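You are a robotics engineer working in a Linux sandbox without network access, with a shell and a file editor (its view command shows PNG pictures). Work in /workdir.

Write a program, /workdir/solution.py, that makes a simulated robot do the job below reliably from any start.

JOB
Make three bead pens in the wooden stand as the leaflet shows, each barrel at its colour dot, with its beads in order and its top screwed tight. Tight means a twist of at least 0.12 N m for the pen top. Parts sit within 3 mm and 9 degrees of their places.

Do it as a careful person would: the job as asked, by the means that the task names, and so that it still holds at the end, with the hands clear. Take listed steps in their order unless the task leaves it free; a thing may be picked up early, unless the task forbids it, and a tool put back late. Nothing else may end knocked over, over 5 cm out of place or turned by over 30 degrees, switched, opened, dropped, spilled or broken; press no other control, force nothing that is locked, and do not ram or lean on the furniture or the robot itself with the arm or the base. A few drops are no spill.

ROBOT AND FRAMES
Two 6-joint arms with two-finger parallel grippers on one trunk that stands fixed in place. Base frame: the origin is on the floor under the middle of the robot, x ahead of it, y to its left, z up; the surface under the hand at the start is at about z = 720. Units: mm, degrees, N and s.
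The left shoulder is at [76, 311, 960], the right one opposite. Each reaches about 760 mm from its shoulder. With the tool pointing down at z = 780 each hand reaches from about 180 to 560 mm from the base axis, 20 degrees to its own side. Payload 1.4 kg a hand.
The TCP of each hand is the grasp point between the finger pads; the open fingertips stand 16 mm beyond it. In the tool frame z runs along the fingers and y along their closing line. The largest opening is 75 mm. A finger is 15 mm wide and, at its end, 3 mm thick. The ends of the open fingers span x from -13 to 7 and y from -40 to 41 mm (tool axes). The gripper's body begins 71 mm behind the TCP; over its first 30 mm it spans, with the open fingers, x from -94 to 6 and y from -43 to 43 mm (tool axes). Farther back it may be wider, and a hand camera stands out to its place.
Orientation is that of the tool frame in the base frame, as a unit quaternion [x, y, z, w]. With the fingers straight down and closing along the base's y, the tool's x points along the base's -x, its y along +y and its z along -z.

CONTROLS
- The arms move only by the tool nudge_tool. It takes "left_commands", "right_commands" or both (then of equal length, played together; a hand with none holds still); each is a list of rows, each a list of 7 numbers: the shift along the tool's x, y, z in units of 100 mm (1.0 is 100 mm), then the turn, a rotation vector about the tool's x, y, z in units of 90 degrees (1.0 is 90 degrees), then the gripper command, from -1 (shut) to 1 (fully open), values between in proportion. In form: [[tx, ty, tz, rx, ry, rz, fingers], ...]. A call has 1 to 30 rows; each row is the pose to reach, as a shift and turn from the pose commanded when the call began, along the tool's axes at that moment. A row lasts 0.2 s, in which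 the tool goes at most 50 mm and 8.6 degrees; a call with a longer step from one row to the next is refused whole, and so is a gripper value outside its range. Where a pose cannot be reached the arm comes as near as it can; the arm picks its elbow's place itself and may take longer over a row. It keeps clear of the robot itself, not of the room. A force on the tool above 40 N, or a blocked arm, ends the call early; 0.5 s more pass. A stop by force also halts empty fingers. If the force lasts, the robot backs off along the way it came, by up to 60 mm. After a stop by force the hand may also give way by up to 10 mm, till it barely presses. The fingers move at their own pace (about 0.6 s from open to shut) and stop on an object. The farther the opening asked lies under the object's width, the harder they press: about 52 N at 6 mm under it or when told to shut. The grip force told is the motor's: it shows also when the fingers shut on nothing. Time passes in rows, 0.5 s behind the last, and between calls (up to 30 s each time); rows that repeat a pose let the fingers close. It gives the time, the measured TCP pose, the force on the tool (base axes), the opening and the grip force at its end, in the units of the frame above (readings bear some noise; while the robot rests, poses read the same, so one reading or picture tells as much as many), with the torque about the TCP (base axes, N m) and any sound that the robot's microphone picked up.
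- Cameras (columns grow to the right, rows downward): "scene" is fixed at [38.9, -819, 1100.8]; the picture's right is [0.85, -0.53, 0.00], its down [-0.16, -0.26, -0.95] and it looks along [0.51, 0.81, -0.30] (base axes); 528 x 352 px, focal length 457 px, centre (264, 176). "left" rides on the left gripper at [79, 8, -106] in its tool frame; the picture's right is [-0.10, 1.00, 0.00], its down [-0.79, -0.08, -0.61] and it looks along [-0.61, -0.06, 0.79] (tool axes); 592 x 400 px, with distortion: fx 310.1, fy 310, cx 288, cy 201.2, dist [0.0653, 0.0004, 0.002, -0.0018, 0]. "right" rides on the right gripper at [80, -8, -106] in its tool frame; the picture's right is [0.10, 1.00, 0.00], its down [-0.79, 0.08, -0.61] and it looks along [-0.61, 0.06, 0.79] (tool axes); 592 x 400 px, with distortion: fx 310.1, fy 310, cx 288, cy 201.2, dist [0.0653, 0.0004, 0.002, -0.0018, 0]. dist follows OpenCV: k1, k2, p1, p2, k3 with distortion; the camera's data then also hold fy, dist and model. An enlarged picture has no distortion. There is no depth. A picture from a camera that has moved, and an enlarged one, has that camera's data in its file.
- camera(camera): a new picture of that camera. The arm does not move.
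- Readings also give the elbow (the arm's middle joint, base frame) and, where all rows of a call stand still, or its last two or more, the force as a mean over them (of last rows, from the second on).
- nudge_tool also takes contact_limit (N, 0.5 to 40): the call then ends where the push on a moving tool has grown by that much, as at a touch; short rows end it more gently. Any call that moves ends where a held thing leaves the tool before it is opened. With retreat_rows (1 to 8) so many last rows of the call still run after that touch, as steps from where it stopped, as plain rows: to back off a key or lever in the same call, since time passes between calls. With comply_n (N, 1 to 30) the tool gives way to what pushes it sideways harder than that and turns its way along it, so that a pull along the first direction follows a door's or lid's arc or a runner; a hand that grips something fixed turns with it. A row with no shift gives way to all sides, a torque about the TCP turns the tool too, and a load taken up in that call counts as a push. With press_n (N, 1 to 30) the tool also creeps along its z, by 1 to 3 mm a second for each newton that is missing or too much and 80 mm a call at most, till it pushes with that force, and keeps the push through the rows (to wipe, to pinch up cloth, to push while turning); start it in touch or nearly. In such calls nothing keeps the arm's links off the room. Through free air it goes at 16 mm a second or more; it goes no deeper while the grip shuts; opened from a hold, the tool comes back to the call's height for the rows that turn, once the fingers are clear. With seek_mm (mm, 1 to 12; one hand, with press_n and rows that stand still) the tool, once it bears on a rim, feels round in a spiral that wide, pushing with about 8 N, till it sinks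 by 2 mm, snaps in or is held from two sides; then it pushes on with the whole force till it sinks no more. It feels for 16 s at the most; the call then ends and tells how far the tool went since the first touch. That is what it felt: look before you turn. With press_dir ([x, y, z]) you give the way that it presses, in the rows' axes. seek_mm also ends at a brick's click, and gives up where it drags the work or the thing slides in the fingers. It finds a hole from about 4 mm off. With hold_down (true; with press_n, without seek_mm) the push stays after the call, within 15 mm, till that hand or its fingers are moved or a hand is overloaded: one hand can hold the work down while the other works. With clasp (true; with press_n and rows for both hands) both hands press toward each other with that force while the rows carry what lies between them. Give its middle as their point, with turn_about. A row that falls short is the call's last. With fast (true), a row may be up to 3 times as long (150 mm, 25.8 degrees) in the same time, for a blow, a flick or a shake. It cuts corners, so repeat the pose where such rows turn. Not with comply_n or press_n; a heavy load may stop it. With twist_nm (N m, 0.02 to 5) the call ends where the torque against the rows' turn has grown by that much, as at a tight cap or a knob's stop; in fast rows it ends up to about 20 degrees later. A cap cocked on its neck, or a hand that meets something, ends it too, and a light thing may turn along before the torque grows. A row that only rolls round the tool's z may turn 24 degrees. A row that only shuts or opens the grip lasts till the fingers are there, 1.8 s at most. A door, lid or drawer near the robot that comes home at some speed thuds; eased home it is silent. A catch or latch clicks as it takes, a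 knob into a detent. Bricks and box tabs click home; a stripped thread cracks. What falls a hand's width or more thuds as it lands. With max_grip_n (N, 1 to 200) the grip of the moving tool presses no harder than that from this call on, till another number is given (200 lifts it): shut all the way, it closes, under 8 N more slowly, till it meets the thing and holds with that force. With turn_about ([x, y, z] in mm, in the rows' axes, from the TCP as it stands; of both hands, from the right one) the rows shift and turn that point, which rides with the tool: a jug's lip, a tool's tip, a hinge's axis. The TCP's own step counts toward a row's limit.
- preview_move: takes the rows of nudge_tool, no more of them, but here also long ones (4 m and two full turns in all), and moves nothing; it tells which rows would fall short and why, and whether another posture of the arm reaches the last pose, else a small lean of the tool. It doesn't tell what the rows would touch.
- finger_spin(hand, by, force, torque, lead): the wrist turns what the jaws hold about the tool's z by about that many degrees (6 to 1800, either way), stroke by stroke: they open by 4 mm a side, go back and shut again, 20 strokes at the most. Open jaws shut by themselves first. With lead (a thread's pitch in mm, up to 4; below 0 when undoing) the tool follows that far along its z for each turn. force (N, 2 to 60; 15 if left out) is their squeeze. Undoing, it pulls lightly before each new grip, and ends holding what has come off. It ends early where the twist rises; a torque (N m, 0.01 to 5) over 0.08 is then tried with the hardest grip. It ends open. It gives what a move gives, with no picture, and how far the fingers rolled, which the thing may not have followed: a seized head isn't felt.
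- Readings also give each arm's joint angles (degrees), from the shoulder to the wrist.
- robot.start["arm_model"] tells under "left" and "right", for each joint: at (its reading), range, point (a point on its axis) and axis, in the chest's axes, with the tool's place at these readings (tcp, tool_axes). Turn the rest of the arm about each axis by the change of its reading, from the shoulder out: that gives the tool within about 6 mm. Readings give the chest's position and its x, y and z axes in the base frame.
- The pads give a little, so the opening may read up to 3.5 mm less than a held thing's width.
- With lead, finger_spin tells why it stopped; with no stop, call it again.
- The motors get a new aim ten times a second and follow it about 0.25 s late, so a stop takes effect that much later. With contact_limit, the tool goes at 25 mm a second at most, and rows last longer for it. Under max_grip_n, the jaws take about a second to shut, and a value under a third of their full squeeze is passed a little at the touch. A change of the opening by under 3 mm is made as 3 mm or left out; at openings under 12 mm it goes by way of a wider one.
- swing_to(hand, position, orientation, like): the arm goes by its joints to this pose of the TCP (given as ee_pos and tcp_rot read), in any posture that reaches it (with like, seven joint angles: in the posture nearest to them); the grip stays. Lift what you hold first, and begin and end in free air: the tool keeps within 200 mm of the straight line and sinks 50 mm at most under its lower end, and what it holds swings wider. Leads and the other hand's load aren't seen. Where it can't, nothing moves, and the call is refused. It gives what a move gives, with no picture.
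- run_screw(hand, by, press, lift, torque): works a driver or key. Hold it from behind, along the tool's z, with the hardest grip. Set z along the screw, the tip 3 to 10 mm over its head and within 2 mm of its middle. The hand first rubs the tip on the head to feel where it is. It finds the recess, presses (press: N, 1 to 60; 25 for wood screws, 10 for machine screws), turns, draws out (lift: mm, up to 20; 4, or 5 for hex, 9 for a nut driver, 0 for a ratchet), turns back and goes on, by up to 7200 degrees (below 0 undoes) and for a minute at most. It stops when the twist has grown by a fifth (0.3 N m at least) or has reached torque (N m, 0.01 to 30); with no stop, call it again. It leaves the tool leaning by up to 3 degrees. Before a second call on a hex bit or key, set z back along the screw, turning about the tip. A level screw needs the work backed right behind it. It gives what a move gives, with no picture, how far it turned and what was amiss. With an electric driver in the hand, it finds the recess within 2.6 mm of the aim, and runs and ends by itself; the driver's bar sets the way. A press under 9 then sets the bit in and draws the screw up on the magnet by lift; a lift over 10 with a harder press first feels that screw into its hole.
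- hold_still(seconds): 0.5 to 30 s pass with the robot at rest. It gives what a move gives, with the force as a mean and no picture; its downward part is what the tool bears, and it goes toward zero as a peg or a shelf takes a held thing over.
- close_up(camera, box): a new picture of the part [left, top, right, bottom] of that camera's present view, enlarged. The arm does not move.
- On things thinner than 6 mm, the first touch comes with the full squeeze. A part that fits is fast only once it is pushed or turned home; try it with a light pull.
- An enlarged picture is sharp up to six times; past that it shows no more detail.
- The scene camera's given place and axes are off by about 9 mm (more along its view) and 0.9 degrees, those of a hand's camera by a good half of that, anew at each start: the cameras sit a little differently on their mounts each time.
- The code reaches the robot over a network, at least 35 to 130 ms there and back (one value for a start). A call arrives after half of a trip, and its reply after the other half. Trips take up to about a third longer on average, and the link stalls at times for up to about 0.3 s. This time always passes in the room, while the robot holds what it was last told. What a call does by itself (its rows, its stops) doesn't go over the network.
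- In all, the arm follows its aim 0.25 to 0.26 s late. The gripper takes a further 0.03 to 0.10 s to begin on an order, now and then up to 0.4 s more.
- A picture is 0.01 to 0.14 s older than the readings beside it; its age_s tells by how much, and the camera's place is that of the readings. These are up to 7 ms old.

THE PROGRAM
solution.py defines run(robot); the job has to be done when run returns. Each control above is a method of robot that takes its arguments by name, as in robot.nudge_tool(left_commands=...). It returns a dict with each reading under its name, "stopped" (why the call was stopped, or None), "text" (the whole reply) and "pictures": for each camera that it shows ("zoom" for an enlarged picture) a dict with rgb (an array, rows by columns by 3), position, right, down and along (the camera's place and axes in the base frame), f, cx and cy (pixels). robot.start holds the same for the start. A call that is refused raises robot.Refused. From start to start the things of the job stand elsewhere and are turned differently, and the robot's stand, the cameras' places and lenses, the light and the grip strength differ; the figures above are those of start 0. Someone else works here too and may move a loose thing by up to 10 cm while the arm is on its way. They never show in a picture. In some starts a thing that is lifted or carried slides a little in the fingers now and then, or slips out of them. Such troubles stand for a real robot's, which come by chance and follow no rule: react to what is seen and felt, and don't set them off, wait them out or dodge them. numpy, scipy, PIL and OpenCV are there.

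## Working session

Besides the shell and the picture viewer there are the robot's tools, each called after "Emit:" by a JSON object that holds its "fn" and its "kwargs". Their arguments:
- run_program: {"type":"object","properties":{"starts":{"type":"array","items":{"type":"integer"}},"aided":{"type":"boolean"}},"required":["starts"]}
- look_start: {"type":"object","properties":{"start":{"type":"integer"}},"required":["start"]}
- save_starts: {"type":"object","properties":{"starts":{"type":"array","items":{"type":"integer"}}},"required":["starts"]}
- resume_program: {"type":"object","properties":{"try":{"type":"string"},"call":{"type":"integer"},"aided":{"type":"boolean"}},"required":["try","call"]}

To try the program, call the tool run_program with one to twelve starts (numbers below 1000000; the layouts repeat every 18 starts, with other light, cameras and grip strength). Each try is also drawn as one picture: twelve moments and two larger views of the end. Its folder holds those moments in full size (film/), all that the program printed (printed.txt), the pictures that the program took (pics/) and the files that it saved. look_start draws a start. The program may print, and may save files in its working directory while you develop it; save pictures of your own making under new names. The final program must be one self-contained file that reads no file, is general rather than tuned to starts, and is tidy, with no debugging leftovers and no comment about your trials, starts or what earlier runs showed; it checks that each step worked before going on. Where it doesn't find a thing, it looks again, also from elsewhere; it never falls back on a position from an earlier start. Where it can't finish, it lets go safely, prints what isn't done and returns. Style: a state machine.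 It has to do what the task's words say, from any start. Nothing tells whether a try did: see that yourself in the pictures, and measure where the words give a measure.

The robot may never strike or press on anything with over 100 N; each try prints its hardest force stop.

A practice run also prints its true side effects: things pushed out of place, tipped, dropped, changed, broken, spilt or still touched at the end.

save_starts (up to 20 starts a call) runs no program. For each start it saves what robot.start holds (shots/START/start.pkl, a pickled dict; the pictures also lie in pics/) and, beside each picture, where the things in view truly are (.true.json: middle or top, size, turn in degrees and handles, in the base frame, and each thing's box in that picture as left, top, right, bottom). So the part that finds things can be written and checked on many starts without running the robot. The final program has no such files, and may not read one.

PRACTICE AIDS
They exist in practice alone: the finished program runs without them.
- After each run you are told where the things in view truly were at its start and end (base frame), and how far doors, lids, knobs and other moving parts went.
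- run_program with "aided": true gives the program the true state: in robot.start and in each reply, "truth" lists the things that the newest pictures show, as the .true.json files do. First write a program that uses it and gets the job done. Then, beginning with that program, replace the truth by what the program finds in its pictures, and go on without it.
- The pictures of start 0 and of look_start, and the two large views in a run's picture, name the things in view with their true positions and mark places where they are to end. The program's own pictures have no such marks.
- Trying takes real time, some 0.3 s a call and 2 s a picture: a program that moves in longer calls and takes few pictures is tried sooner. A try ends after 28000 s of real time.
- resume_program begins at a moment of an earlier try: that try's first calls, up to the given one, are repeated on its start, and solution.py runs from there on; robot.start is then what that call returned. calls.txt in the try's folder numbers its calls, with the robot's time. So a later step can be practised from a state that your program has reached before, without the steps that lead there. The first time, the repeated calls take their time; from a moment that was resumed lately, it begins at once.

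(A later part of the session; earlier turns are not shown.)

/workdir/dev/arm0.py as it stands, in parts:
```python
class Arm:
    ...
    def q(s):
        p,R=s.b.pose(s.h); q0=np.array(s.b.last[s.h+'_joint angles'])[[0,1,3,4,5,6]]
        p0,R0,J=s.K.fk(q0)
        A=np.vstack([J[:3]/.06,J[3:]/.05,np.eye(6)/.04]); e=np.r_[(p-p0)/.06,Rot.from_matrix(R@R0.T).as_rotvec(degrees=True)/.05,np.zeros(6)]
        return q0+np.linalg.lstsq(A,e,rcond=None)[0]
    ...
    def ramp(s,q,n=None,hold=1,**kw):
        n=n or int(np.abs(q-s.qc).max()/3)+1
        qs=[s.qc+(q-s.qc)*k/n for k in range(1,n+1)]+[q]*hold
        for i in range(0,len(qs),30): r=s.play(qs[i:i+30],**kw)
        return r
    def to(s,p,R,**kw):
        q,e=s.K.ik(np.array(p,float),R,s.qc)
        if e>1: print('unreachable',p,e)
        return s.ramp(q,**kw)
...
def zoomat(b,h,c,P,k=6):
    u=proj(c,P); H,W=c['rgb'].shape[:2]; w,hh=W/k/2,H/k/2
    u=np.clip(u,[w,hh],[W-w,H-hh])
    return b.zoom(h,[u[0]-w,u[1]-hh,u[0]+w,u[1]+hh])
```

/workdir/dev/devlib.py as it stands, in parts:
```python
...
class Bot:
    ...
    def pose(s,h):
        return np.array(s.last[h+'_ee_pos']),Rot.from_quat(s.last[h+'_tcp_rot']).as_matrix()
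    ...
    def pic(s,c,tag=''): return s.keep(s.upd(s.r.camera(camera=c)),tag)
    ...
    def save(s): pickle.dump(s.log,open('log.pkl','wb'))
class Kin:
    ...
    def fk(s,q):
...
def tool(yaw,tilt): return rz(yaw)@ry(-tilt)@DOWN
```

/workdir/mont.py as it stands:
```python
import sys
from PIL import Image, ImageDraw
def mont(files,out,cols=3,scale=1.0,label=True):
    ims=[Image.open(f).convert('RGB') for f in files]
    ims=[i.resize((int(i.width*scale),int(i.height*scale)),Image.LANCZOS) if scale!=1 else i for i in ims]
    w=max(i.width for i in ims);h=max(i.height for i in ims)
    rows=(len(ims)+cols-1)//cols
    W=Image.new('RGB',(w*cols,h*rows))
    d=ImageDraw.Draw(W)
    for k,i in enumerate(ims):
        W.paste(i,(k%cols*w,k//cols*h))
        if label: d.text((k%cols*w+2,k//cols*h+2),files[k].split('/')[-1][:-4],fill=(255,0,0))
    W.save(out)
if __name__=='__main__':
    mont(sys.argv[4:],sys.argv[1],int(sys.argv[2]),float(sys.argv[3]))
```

Emit:
{"fn": "run_program", "kwargs": {"starts": [0,8], "aided": true}}

```text
start 0: the program ran to its end; ended at 260 s after 147 calls; force stops 0; side effects: none; picture: runs/008_start0/film.png
truly, at the start (base frame, mm): pen barrel middle [595.0, -370.0, 796.0], turned -90.0 degrees; round bead middle [465.0, 195.0, 733.0], turned -90.0 degrees; faceted bead middle [428.0, -328.0, 733.0], turned 148.0 degrees; flat bead middle [405.0, 250.0, 730.0], turned -90.0 degrees; round bead middle [540.0, 159.0, 733.0], turned -65.0 degrees; pen barrel middle [595.0, -270.0, 796.0], turned -90.0 degrees; round bead middle [375.0, -276.0, 733.0], turned -122.0 degrees; flat bead middle [427.0, 107.0, 730.0], turned 34.0 degrees; round bead middle [575.0, 245.0, 733.0], turned -3.0 degrees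; faceted bead middle [488.0, 84.0, 733.0], turned -115.0 degrees; pen barrel middle [595.0, -320.0, 796.0], turned -90.0 degrees; faceted bead middle [434.0, 198.0, 733.0], turned -176.0 degrees; round bead middle [525.0, 195.0, 733.0], turned -90.0 degrees; round bead middle [442.0, -445.0, 733.0], turned -83.0 degrees; flat bead middle [473.0, 233.0, 730.0], turned 78.0 degrees; pen top middle [435.0, 0.0, 733.0], turned 177.0 degrees
truly, at the end (base frame, mm): pen barrel middle [595.0, -370.0, 796.0], turned -90.0 degrees; round bead middle [465.0, 195.0, 733.0], turned -90.0 degrees; faceted bead middle [428.0, -328.0, 733.0], turned 148.0 degrees; flat bead middle [405.0, 250.0, 730.0], turned -90.0 degrees; round bead middle [540.0, 159.0, 733.0], turned -65.0 degrees; pen barrel middle [595.0, -270.0, 796.0], turned -90.0 degrees; round bead middle [375.0, -276.0, 733.0], turned -122.0 degrees; flat bead middle [427.0, 107.0, 730.0], turned 34.0 degrees; round bead middle [575.0, 245.0, 733.0], turned -3.0 degrees; faceted bead middle [488.0, 84.0, 733.0], turned -115.0 degrees; pen barrel middle [595.0, -320.0, 796.0], turned -90.0 degrees; faceted bead middle [434.0, 198.0, 733.0], turned -176.0 degrees; round bead middle [525.0, 195.0, 733.0], turned -90.0 degrees; round bead middle [442.0, -445.0, 733.0], turned -83.0 degrees; flat bead middle [473.0, 233.0, 730.0], turned 78.0 degrees; pen top middle [435.0, 0.0, 733.0], turned 177.0 degrees
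<class 'list'> [{'name': 'pen barrel', 'centre': [595.0, -370.0, 796.0], 'size': [10.0, 10.0, 140.0], 'yaw': -90.0, 'tilt': 0, 'foot_top_z': [726.0, 866.0]}, {'name': 'round bead', 'centre': [465.0, 195.0, 733.0], 'size': [16.0, 16.0, 14.0], 'yaw': -90.0, 'tilt': 0, 'foot_top_z': [726.0, 740.0]}]

start 8: the program ran to its end; ended at 225 s after 147 calls; force stops 0; side effects: none; picture: runs/008_start8/film.png
truly, at the start (base frame, mm): pen barrel middle [495.0, -220.0, 796.0], turned -90.0 degrees; round bead middle [347.0, 334.0, 733.0], turned 28.0 degrees; faceted bead middle [308.0, -121.0, 733.0], turned 8.0 degrees; flat bead middle [322.0, 379.0, 730.0], turned -71.0 degrees; round bead middle [412.0, 230.0, 733.0], turned -56.0 degrees; pen barrel middle [495.0, -120.0, 796.0], turned -90.0 degrees; round bead middle [268.0, -42.0, 733.0], turned 8.0 degrees; flat bead middle [320.0, 258.0, 730.0], turned 152.0 degrees; round bead middle [419.0, 460.0, 733.0], turned 91.0 degrees; faceted bead middle [364.0, 257.0, 733.0], turned -17.0 degrees; pen barrel middle [495.0, -170.0, 796.0], turned -90.0 degrees; faceted bead middle [305.0, 345.0, 733.0], turned -90.0 degrees; round bead middle [453.0, 323.0, 733.0], turned 158.0 degrees; round bead middle [285.0, -210.0, 733.0], turned -31.0 degrees; flat bead middle [388.0, 372.0, 730.0], turned 75.0 degrees; pen top middle [296.0, 191.0, 733.0], turned 48.0 degrees
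truly, at the end (base frame, mm): pen barrel middle [495.0, -220.0, 796.0], turned -90.0 degrees; round bead middle [347.0, 334.0, 733.0], turned 28.0 degrees; faceted bead middle [308.0, -121.0, 733.0], turned 8.0 degrees; round bead middle [412.0, 230.0, 733.0], turned -56.0 degrees; pen barrel middle [495.0, -120.0, 796.0], turned -90.0 degrees; round bead middle [268.0, -42.0, 733.0], turned 8.0 degrees; flat bead middle [320.0, 258.0, 730.0], turned 152.0 degrees; round bead middle [419.0, 460.0, 733.0], turned 91.0 degrees; faceted bead middle [364.0, 257.0, 733.0], turned -17.0 degrees; pen barrel middle [495.0, -170.0, 796.0], turned -90.0 degrees; round bead middle [453.0, 323.0, 733.0], turned 158.0 degrees; round bead middle [285.0, -210.0, 733.0], turned -31.0 degrees; flat bead middle [388.0, 372.0, 730.0], turned 75.0 degrees; pen stand middle [415.0, 100.0, 746.0], turned -90.0 degrees; project board middle [395.0, 100.0, 738.0], turned -90.0 degrees
<class 'list'> [{'name': 'pen barrel', 'centre': [495.0, -220.0, 796.0], 'size': [10.0, 10.0, 140.0], 'yaw': -90.0, 'tilt': 0, 'foot_top_z': [726.0, 866.0]}, {'name': 'round bead', 'centre': [347.0, 334.0, 733.0], 'size': [16.0, 16.0, 14.0], 'yaw': 28.0, 'tilt': 0, 'foot_top_z': [726.0, 740.0]}]
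```

```bash
cd /workdir/dev; cat > an1.py <<'E'
from devlib import *
import cv2,sys,json,glob
from scipy.optimize import least_squares
def P(c,X,pos,R):
    d=(X-pos)@R; x=d[:,0]/d[:,2]; y=d[:,1]/d[:,2]; k1,k2,p1,p2,_=c['dist']; r=x*x+y*y
    xd=x*(1+k1*r+k2*r*r)+2*p1*x*y+p2*(r+2*x*x); yd=y*(1+k1*r+k2*r*r)+p1*(r+2*y*y)+2*p2*x*y
    return np.c_[c['cx']+c['f']*xd,c['cy']+c['fy']*yd]
for s in (0,8):
    L=pickle.load(open(f'../runs/008_start{s}/log.pkl','rb'))
    K=Kin(pickle.load(open(f'../shots/{s}/start.pkl','rb'))['arm_model']['left'])
    if s==0: print([l for l in L if l[0]=='pic'][0][1]['truth'][:2]); print(glob.glob(f'../runs/008_start{s}/pics/*')[:4])
    for l in L:
        if l[0]=='pic':
            for t in l[1]['truth']:
                if t['name'] in('pen stand','project board') and s==8: last=t; K.__dict__[t['name']]=t
    print(K.__dict__.get('pen stand'),K.__dict__.get('project board'))
E
python3 an1.py
```

```text
[{'name': 'pen barrel', 'centre': [595.0, -370.0, 796.0], 'size': [10.0, 10.0, 140.0], 'yaw': -90.0, 'tilt': 0, 'foot_top_z': [726.0, 866.0]}, {'name': 'round bead', 'centre': [465.0, 195.0, 733.0], 'size': [16.0, 16.0, 14.0], 'yaw': -90.0, 'tilt': 0, 'foot_top_z': [726.0, 740.0]}]
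['../runs/008_start0/pics/088_left.png', '../runs/008_start0/pics/014_left.png', '../runs/008_start0/pics/142_left.json', '../runs/008_start0/pics/083_left.json']
None None
None None
```

```bash
cd /workdir; python3 mont.py pics/m.png 3 1 $(ls runs/008_start0/pics/*left.png | sed -n '2p;9p;20p') $(ls runs/008_start8/pics/*left.png | sed -n '4p;13p;30p'); python3 - <<'E'
from PIL import Image
W=Image.new('RGB',(592*3,250*6))
for i in range(18):
    W.paste(Image.open(f'shots/{i}/pics/000_right.png').crop((0,50,592,300)),(i%3*592,i//3*250))
W.save(f'pics/rights.png')
E
```

```text
(no output)
```

View /workdir/pics/m.png

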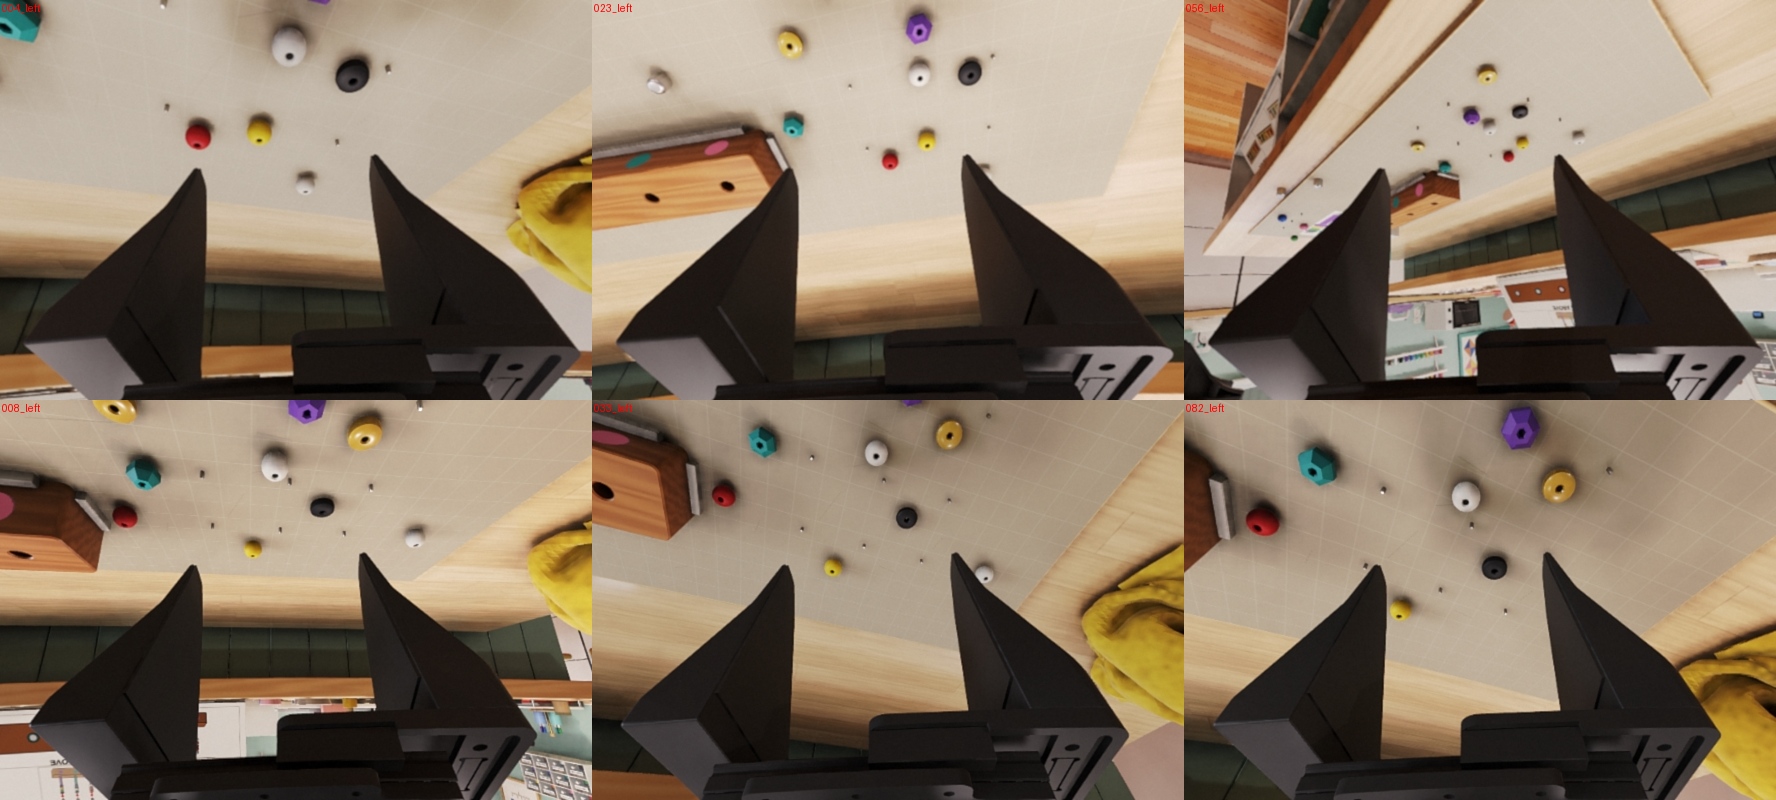

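View /workdir/pics/rights.png

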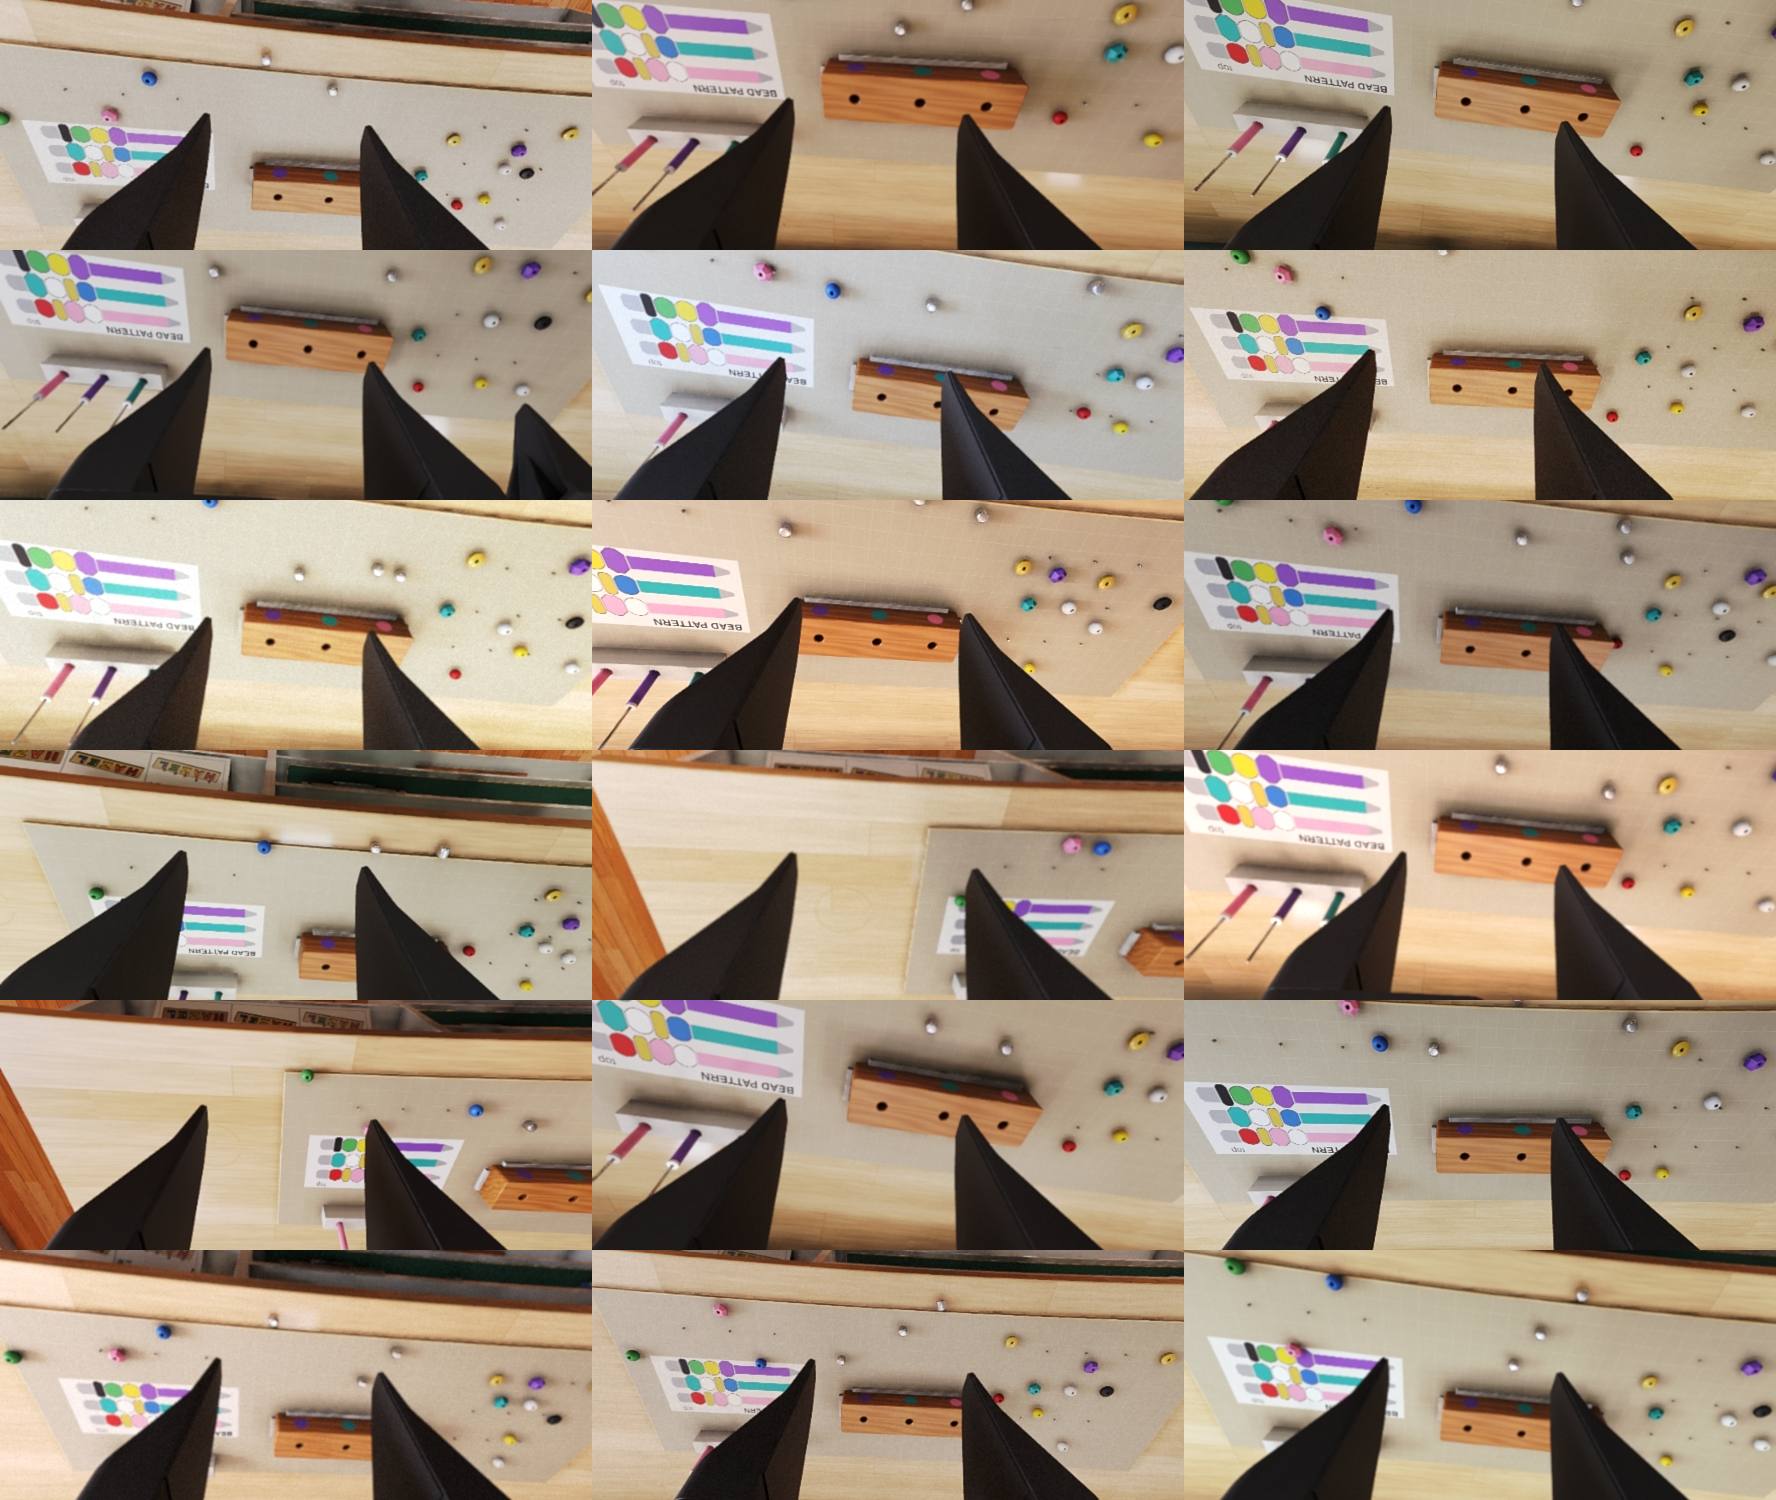

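```bash
cd /workdir/dev; cat > an1.py <<'E'
from devlib import *
import cv2,sys,json,glob
from scipy.optimize import least_squares
from scipy import ndimage as ndi
def P(c,X,pos,R):
    d=(X-pos)@R; x=d[:,0]/d[:,2]; y=d[:,1]/d[:,2]; k1,k2,p1,p2,_=c['dist']; r=x*x+y*y
    xd=x*(1+k1*r+k2*r*r)+2*p1*x*y+p2*(r+2*x*x); yd=y*(1+k1*r+k2*r*r)+p1*(r+2*y*y)+2*p2*x*y
    return np.c_[c['cx']+c['f']*xd,c['cy']+c['fy']*yd]
W={0:{'red':[(540,159,733)],'yel':[(525,195,733),(405,250,730),(427,107,730)],'pur':[(434,198,733)],'teal':[(488,84,733)]},
   8:{'red':[(412,230,733)],'yel':[(453,323,733),(320,258,730),(322,379,730)],'pur':[(305,345,733)],'teal':[(364,257,733)]}}
def blobs(im):
    f=im.astype(float)+8; r,g,b=[cv2.GaussianBlur(np.log(f[...,i]),(0,0),.6) for i in range(3)]
    M={'red':(r-g>.75),'yel':(g-b>.62)&(r-g<.35)&(f[...,0]>90),'pur':(b-g>.25)&(r-g>.1),'teal':(g-r>.25)&(f[...,1]>50)}
    out={}
    for k,m in M.items():
        m=ndi.binary_fill_holes(ndi.binary_closing(m,iterations=2)); lab,n=ndi.label(m); out[k]=[]
        for i,sl in enumerate(ndi.find_objects(lab)):
            yy,xx=np.nonzero(lab==i+1)
            if len(yy)<60 or len(yy)>2500 or yy.min()<2 or xx.min()<2 or xx.max()>589: continue
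            h=cv2.convexHull(np.c_[xx,yy].astype(np.int32)); mo=cv2.moments(h)
            if mo['m00']<1: continue
            out[k].append((mo['m10']/mo['m00']+.5,mo['m01']/mo['m00']+.5,np.sqrt(mo['m00']/np.pi)+.5))
    return out
D={}
for s in (0,8):
    L=pickle.load(open(f'../runs/008_start{s}/log.pkl','rb'))
    obs=[];prev=None
    for i,l in enumerate(L):
        if l[0]=='pic':
            c=l[1]['pictures']['left']; obs.append(dict(q=L[i-1][2],dq=L[i-1][2]-L[i-1][1][0],c={k:v for k,v in c.items() if k!='rgb'},b=blobs(c['rgb'])))
    D[s]=obs
pickle.dump(D,open('cal.pkl','wb'))
E
python3 an1.py; cat > an2.py <<'E'
exec(open('an1.py').read().split('def blobs')[0])
D=pickle.load(open('cal.pkl','rb'))
for s in (0,8):
    K=Kin(pickle.load(open(f'../shots/{s}/start.pkl','rb'))['arm_model']['left']); obs=D[s]
    X0=np.array(sum(W[s].values(),[]),float); cls=sum([[k]*len(v) for k,v in W[s].items()],[])
    p,R,_=K.fk(obs[0]['q']); c=obs[0]['c']; mp=R.T@(c['position']-p); mR=R.T@np.c_[c['right'],c['down'],c['along']]; print(mp)
    def grav(q):
        # gravity torque (N m) of rough link masses
        R=np.eye(3);t=np.zeros(3);A=[];Pt=[]
        for i in range(6):
            A.append(R@K.ax[i]);Pt.append(R@K.pt[i]+t); Q=Rot.from_rotvec(K.ax[i]*np.radians(q[i]-K.at[i])).as_matrix(); t=t+R@(K.pt[i]-Q@K.pt[i]); R=R@Q
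        tcp=R@K.tcp+t; Rt=R@K.R
        ms=[(1,1.2,(Pt[1]+Pt[2])/2),(2,1.,(Pt[2]+Pt[3])/2),(3,.45,Pt[4]),(5,1.,tcp+Rt@[-35,0,-110])]
        return np.array([sum(m*A[j]@np.cross(c-Pt[j],[0,0,-9.81])/1000 for k,m,c in ms if k>=j) for j in range(6)])
    for o in obs: o['g']=grav(o['q'])
    def cam(x,o):
        p,R,_=K.fk(o['q']+x[:6]+x[12:18]*o['g']+x[18:24]*np.sign(o['dq'])+x[24:30]*np.tanh(o['g']/.1))
        return p+R@(mp+x[6:9]),R@mR@Rot.from_rotvec(np.radians(x[9:12])).as_matrix()
    def match(x,th):
        X=X0+np.c_[x[30:42].reshape(-1,2),np.zeros(6)]
        for o in obs:
            pos,R=cam(x,o); U=P(o['c'],X,pos,R); o['m']=[]; o['u']=[]
            for i,k in enumerate(cls):
                B=np.array(o['b'][k]).reshape(-1,3)
                if not len(B): continue
                rr=310*8/np.linalg.norm(X[i]-pos); d=np.linalg.norm(B[:,:2]-U[i],axis=1)+100*(abs(B[:,2]/rr-1)>.25)
                if d.min()<th: o['m'].append(i); o['u'].append(B[d.argmin(),:2])
    def res(x,sg):
        X=X0+np.c_[x[30:42].reshape(-1,2),np.zeros(6)]
        return np.concatenate([(P(o['c'],X[o['m']],*cam(x,o))-o['u']).ravel() for o in obs if o['m']]+[x/sg*.5])
    x=np.zeros(42)
    base=np.r_[[3]*6,[6]*3,[1]*3,[1e-3]*18,[.5]*12]
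    for th in (45,20,8):
        match(x,th); r=least_squares(res,x,args=(base,),loss='soft_l1',max_nfev=8); x=r.x
    for name,idx in (('offs',[]),('flex',range(12,18)),('flex+lashdir',range(12,24)),('flex+lashgrav',list(range(12,18))+list(range(24,30)))):
        sg=base.copy(); sg[list(idx)]=1
        x1=x.copy()
        for _ in range(2):
            match(x1,6); r=least_squares(res,x1,args=(sg,),loss='soft_l1',max_nfev=10); x1=r.x
        e=r.fun[:-42].reshape(-1,2)
        print(s,name,len(e),'med px',np.median(abs(e),0),'p90',np.percentile(abs(e),90,axis=0)); print('   off',x1[:6],'mount',x1[6:12],'\n   flex',x1[12:18],'lash',x1[18:24],x1[24:30])
    print('g range',np.min([o['g'] for o in obs],0),np.max([o['g'] for o in obs],0))
E
time python3 an2.py
```

```text
[  80.13    7.52 -106.54]
0 offs 237 med px [0.38 0.5 ] p90 [1.33 1.33]
   off [-0.13  0.49  0.12  0.03 -0.34 -1.6 ] mount [-5.77  1.17  0.28 -0.03 -0.01  0.1 ] 
   flex [-0. -0. -0.  0.  0. -0.] lash [-0.11 -0.02 -0.   -0.   -0.    0.  ] [-0.  0.  0.  0. -0. -0.]
0 flex 237 med px [0.38 0.51] p90 [1.33 1.47]
   off [-0.17  0.18 -0.17  0.22 -0.33 -1.65] mount [-4.41  1.24  2.55 -0.07 -0.04  0.08] 
   flex [ 0.    0.   -0.03  0.54  0.18 -0.08] lash [-0.11 -0.01 -0.    0.   -0.    0.  ] [-0.  0. -0.  0. -0. -0.]
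0 flex+lashdir 236 med px [0.26 0.41] p90 [0.81 1.19]
   off [-0.11  0.42 -0.45  0.12 -0.33 -1.74] mount [-4.76  1.58  1.06 -0.13 -0.02  0.08] 
   flex [ 0.    0.    0.03  0.49  0.18 -0.02] lash [-0.16 -0.07 -0.03  0.   -0.08  0.01] [-0.  0. -0.  0.  0. -0.]
0 flex+lashgrav 237 med px [0.4 0.5] p90 [1.32 1.46]
   off [-0.17  0.26 -0.1  -0.83 -0.33 -1.65] mount [-4.41  1.21  2.36 -0.05 -0.04  0.08] 
   flex [-0.   -0.   -0.05  0.4   0.2  -0.07] lash [-0.11 -0.01 -0.    0.   -0.   -0.  ] [ 0.    0.03 -0.01  1.15 -0.03 -0.76]
g range [ 0.    1.28  3.76  0.12 -0.24 -0.  ] [ 0.   11.41  5.27  1.07  0.25  0.  ]
[  79.16    7.6  -105.59]
8 offs 187 med px [1.23 0.67] p90 [2.75 2.17]
   off [-0.7  -0.75  0.55 -0.41 -0.46  1.31] mount [ 0.24  0.17 -0.42 -0.99  1.01 -1.27] 
   flex [ 0.    0.   -0.03  0.   -0.    0.  ] lash [-0.01  0.    0.   -0.   -0.    0.  ] [ 0. -0. -0.  0. -0.  0.]
8 flex 189 med px [0.78 0.43] p90 [1.71 1.5 ]
   off [-0.55 -0.89  1.05 -1.8  -0.38  2.91] mount [-0.26  4.61 -5.6  -0.81  0.1  -0.65] 
   flex [ 0.    0.06  0.05  0.08 -1.19  0.53] lash [-0.05 -0.   -0.    0.   -0.    0.  ] [ 0. -0.  0.  0. -0.  0.]
8 flex+lashdir 193 med px [0.43 0.41] p90 [1.47 1.41]
   off [-0.61 -0.97  1.04 -1.78 -0.41  2.89] mount [ 0.77  4.22 -5.06 -0.91  0.14 -0.58] 
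   flex [-0.    0.06  0.06  0.07 -1.11  0.14] lash [-0.17 -0.02 -0.02 -0.   -0.06 -0.  ] [-0. -0.  0.  0. -0.  0.]
8 flex+lashgrav 188 med px [0.85 0.51] p90 [1.71 1.68]
   off [-0.54 -1.42  0.25 -1.51 -0.36  1.25] mount [ 0.66  0.36 -0.93 -0.87  1.13 -1.53] 
   flex [0.   0.14 0.08 0.75 0.37 0.  ] lash [-0.05 -0.   -0.    0.   -0.   -0.  ] [ 0.   -0.85  0.65  0.05 -0.11  0.  ]
g range [ 0.    2.2   3.66 -0.28 -0.2  -0.01] [ 0.   10.15  5.2   1.02  0.18  0.01]
real	0m53.208s
user	1m5.178s
sys	0m0.056s
```

```bash
cd /workdir; ls -la --time-style=full-iso runs/ | tail -8; cat > dev/e1.py <<'E'
def run(robot):
    t0=time.time()
    b=Bot(robot); A={h:Arm(b,h) for h in ('left','right')}
    L,R=A['left'],A['right']
    L.to([330,200,930],tool(-30,30))
    R.to([420,-60,900],tool(30,35),hold=2)
    L.to([400,30,905],tool(-75,40),hold=2)
    for g in (1,-.5):
        b.g['right']=g; R.ramp(R.qc,hold=4)
        c=b.pic('left')['pictures']['left']; zoomat(b,'left',c,b.pose('right')[0]+[0,0,10],3)
        c=b.pic('right')['pictures']['right']
    zoomat(b,'right',c,b.pose('right')[0],4)
    L.to([330,130,960],tool(-60,40),hold=2); c=b.pic('left')['pictures']['left']
    c=b.pic('scene')['pictures']['scene']; zoomat(b,'scene',c,b.pose('right')[0]+[-40,0,50],2.5)
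    print(t0%10000,time.time()-t0)
    b.save()
E
cat dev/devlib.py dev/arm0.py dev/e1.py > solution.py
```

```text
drwxr-xr-x  3 agent agent 4096 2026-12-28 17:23:59.388691119 +0000 002_start1
drwxr-xr-x  4 agent agent 4096 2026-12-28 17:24:56.002678599 +0000 003_start0
drwxr-xr-x  4 agent agent 4096 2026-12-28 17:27:51.306686980 +0000 004_start0
drwxr-xr-x  4 agent agent 4096 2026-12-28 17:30:29.878694561 +0000 005_start0
drwxr-xr-x  4 agent agent 4096 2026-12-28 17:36:11.234710880 +0000 006_start0
drwxr-xr-x  4 agent agent 4096 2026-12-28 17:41:04.610724905 +0000 007_start0
drwxr-xr-x  4 agent agent 4096 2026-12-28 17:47:48.054744192 +0000 008_start0
drwxr-xr-x  4 agent agent 4096 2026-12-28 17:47:18.322742771 +0000 008_start8
```

Emit:
{"fn": "run_program", "kwargs": {"starts": [0,1,4,8], "aided": true}}

```text
start 0: the program ran to its end; ended at 20 s after 16 calls; force stops 0; side effects: none; picture: runs/009_start0/film.png
truly, at the start (base frame, mm): pen barrel middle [595.0, -370.0, 796.0], turned -90.0 degrees; round bead middle [465.0, 195.0, 733.0], turned -90.0 degrees; faceted bead middle [428.0, -328.0, 733.0], turned 148.0 degrees; flat bead middle [405.0, 250.0, 730.0], turned -90.0 degrees; round bead middle [540.0, 159.0, 733.0], turned -65.0 degrees; pen barrel middle [595.0, -270.0, 796.0], turned -90.0 degrees; round bead middle [375.0, -276.0, 733.0], turned -122.0 degrees; flat bead middle [427.0, 107.0, 730.0], turned 34.0 degrees; round bead middle [575.0, 245.0, 733.0], turned -3.0 degrees; faceted bead middle [488.0, 84.0, 733.0], turned -115.0 degrees; pen barrel middle [595.0, -320.0, 796.0], turned -90.0 degrees; faceted bead middle [434.0, 198.0, 733.0], turned -176.0 degrees; round bead middle [525.0, 195.0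, 733.0], turned -90.0 degrees; round bead middle [442.0, -445.0, 733.0], turned -83.0 degrees; flat bead middle [473.0, 233.0, 730.0], turned 78.0 degrees; pen top middle [435.0, 0.0, 733.0], turned 177.0 degrees
truly, at the end (base frame, mm): pen barrel middle [595.0, -370.0, 796.0], turned -90.0 degrees; round bead middle [465.0, 195.0, 733.0], turned -90.0 degrees; faceted bead middle [428.0, -328.0, 733.0], turned 148.0 degrees; flat bead middle [405.0, 250.0, 730.0], turned -90.0 degrees; round bead middle [540.0, 159.0, 733.0], turned -65.0 degrees; pen barrel middle [595.0, -270.0, 796.0], turned -90.0 degrees; round bead middle [375.0, -276.0, 733.0], turned -122.0 degrees; flat bead middle [427.0, 107.0, 730.0], turned 34.0 degrees; round bead middle [575.0, 245.0, 733.0], turned -3.0 degrees; faceted bead middle [488.0, 84.0, 733.0], turned -115.0 degrees; pen barrel middle [595.0, -320.0, 796.0], turned -90.0 degrees; faceted bead middle [434.0, 198.0, 733.0], turned -176.0 degrees; round bead middle [525.0, 195.0, 733.0], turned -90.0 degrees; round bead middle [442.0, -445.0, 733.0], turned -83.0 degrees; flat bead middle [473.0, 233.0, 730.0], turned 78.0 degrees; pen top middle [435.0, 0.0, 733.0], turned 177.0 degrees
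284.04327058792114 23.609765768051147

start 1: the program ran to its end; ended at 19 s after 16 calls; force stops 0; side effects: none; picture: runs/009_start1/film.png
truly, at the start (base frame, mm): pen barrel middle [495.0, -370.0, 796.0], turned -90.0 degrees; round bead middle [365.0, 195.0, 733.0], turned -90.0 degrees; faceted bead middle [312.0, -264.0, 733.0], turned 11.0 degrees; round bead middle [443.0, 118.0, 733.0], turned -49.0 degrees; pen barrel middle [495.0, -270.0, 796.0], turned -90.0 degrees; round bead middle [320.0, -189.0, 733.0], turned 26.0 degrees; flat bead middle [330.0, 131.0, 730.0], turned 151.0 degrees; round bead middle [400.0, 314.0, 733.0], turned 110.0 degrees; faceted bead middle [365.0, 140.0, 733.0], turned -90.0 degrees; pen barrel middle [495.0, -320.0, 796.0], turned -90.0 degrees; faceted bead middle [310.0, 234.0, 733.0], turned -10.0 degrees; round bead middle [466.0, 232.0, 733.0], turned -177.0 degrees; round bead middle [265.0, -397.0, 733.0], turned -123.0 degrees; flat bead middle [365.0, 250.0, 730.0], turned -90.0 degrees; pen top middle [324.0, -15.0, 733.0], turned 77.0 degrees; pen top middle [264.0, -56.0, 733.0], turned 180.0 degrees
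truly, at the end (base frame, mm): pen barrel middle [495.0, -370.0, 796.0], turned -90.0 degrees; round bead middle [365.0, 195.0, 733.0], turned -90.0 degrees; faceted bead middle [312.0, -264.0, 733.0], turned 11.0 degrees; flat bead middle [294.0, 342.0, 730.0], turned 135.0 degrees; round bead middle [443.0, 118.0, 733.0], turned -49.0 degrees; pen barrel middle [495.0, -270.0, 796.0], turned -90.0 degrees; round bead middle [320.0, -189.0, 733.0], turned 26.0 degrees; flat bead middle [330.0, 131.0, 730.0], turned 151.0 degrees; round bead middle [400.0, 314.0, 733.0], turned 110.0 degrees; faceted bead middle [365.0, 140.0, 733.0], turned -90.0 degrees; pen barrel middle [495.0, -320.0, 796.0], turned -90.0 degrees; faceted bead middle [310.0, 234.0, 733.0], turned -10.0 degrees; round bead middle [466.0, 232.0, 733.0], turned -177.0 degrees; round bead middle [265.0, -397.0, 733.0], turned -123.0 degrees; flat bead middle [365.0, 250.0, 730.0], turned -90.0 degrees; pen top middle [324.0, -15.0, 733.0], turned 77.0 degrees
284.19086027145386 22.048858880996704

start 4: the program ran to its end; ended at 19 s after 16 calls; force stops 0; side effects: none; picture: runs/009_start4/film.png
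truly, at the start (base frame, mm): pen barrel middle [495.0, -270.0, 796.0], turned -90.0 degrees; round bead middle [365.0, 295.0, 733.0], turned -90.0 degrees; faceted bead middle [301.0, -159.0, 733.0], turned 72.0 degrees; flat bead middle [306.0, 377.0, 730.0], turned 151.0 degrees; round bead middle [422.0, 253.0, 733.0], turned 38.0 degrees; pen barrel middle [495.0, -170.0, 796.0], turned -90.0 degrees; round bead middle [308.0, -89.0, 733.0], turned 139.0 degrees; flat bead middle [305.0, 240.0, 730.0], turned -90.0 degrees; round bead middle [400.0, 428.0, 733.0], turned 85.0 degrees; faceted bead middle [360.0, 256.0, 733.0], turned 6.0 degrees; pen barrel middle [495.0, -220.0, 796.0], turned -90.0 degrees; faceted bead middle [325.0, 302.0, 733.0], turned 54.0 degrees; round bead middle [438.0, 313.0, 733.0], turned -139.0 degrees; round bead middle [242.0, -294.0, 727.0], turned 25.0 degrees; flat bead middle [354.0, 401.0, 730.0], turned -49.0 degrees; pen top middle [266.0, 175.0, 733.0], turned 145.0 degrees
truly, at the end (base frame, mm): pen barrel middle [495.0, -270.0, 796.0], turned -90.0 degrees; round bead middle [365.0, 295.0, 733.0], turned -90.0 degrees; faceted bead middle [301.0, -159.0, 733.0], turned 72.0 degrees; flat bead middle [306.0, 377.0, 730.0], turned 151.0 degrees; round bead middle [422.0, 253.0, 733.0], turned 38.0 degrees; pen barrel middle [495.0, -170.0, 796.0], turned -90.0 degrees; round bead middle [308.0, -89.0, 733.0], turned 139.0 degrees; flat bead middle [305.0, 240.0, 730.0], turned -90.0 degrees; round bead middle [400.0, 428.0, 733.0], turned 85.0 degrees; faceted bead middle [360.0, 256.0, 733.0], turned 6.0 degrees; pen barrel middle [495.0, -220.0, 796.0], turned -90.0 degrees; faceted bead middle [325.0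, 302.0, 733.0], turned 54.0 degrees; round bead middle [438.0, 313.0, 733.0], turned -139.0 degrees; round bead middle [242.0, -294.0, 727.0], turned 25.0 degrees; flat bead middle [354.0, 401.0, 730.0], turned -49.0 degrees; pen top middle [266.0, 175.0, 733.0], turned 145.0 degrees
284.1591989994049 23.44878888130188

start 8: the program ran to its end; ended at 19 s after 16 calls; force stops 0; side effects: none; picture: runs/009_start8/film.png
truly, at the start (base frame, mm): pen barrel middle [495.0, -220.0, 796.0], turned -90.0 degrees; round bead middle [347.0, 334.0, 733.0], turned 28.0 degrees; faceted bead middle [308.0, -121.0, 733.0], turned 8.0 degrees; flat bead middle [322.0, 379.0, 730.0], turned -71.0 degrees; round bead middle [412.0, 230.0, 733.0], turned -56.0 degrees; pen barrel middle [495.0, -120.0, 796.0], turned -90.0 degrees; round bead middle [268.0, -42.0, 733.0], turned 8.0 degrees; flat bead middle [320.0, 258.0, 730.0], turned 152.0 degrees; round bead middle [419.0, 460.0, 733.0], turned 91.0 degrees; faceted bead middle [364.0, 257.0, 733.0], turned -17.0 degrees; pen barrel middle [495.0, -170.0, 796.0], turned -90.0 degrees; faceted bead middle [305.0, 345.0, 733.0], turned -90.0 degrees; round bead middle [453.0, 323.0, 733.0], turned 158.0 degrees; round bead middle [285.0, -210.0, 733.0], turned -31.0 degrees; flat bead middle [388.0, 372.0, 730.0], turned 75.0 degrees; pen top middle [296.0, 191.0, 733.0], turned 48.0 degrees
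truly, at the end (base frame, mm): pen barrel middle [495.0, -220.0, 796.0], turned -90.0 degrees; round bead middle [347.0, 334.0, 733.0], turned 28.0 degrees; faceted bead middle [308.0, -121.0, 733.0], turned 8.0 degrees; flat bead middle [322.0, 379.0, 730.0], turned -71.0 degrees; pen barrel middle [495.0, -120.0, 796.0], turned -90.0 degrees; round bead middle [268.0, -42.0, 733.0], turned 8.0 degrees; flat bead middle [320.0, 258.0, 730.0], turned 152.0 degrees; round bead middle [419.0, 460.0, 733.0], turned 91.0 degrees; faceted bead middle [364.0, 257.0, 733.0], turned -17.0 degrees; pen barrel middle [495.0, -170.0, 796.0], turned -90.0 degrees; faceted bead middle [305.0, 345.0, 733.0], turned -90.0 degrees; round bead middle [453.0, 323.0, 733.0], turned 158.0 degrees; round bead middle [285.0, -210.0, 733.0], turned -31.0 degrees; flat bead middle [388.0, 372.0, 730.0], turned 75.0 degrees; pen top middle [296.0, 191.0, 733.0], turned 48.0 degrees; pen top middle [265.0, 173.0, 733.0], turned -102.0 degrees
284.31956219673157 22.924984455108643
```

```bash
cd /workdir; cat runs/009*/printed.txt; python3 mont.py pics/m.png 3 1 $(ls runs/009_start0/pics/*.png | grep -v /000_ | grep -v scene)
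```

```text
284.04327058792114 23.609765768051147
284.19086027145386 22.048858880996704
284.1591989994049 23.44878888130188
284.31956219673157 22.924984455108643
```

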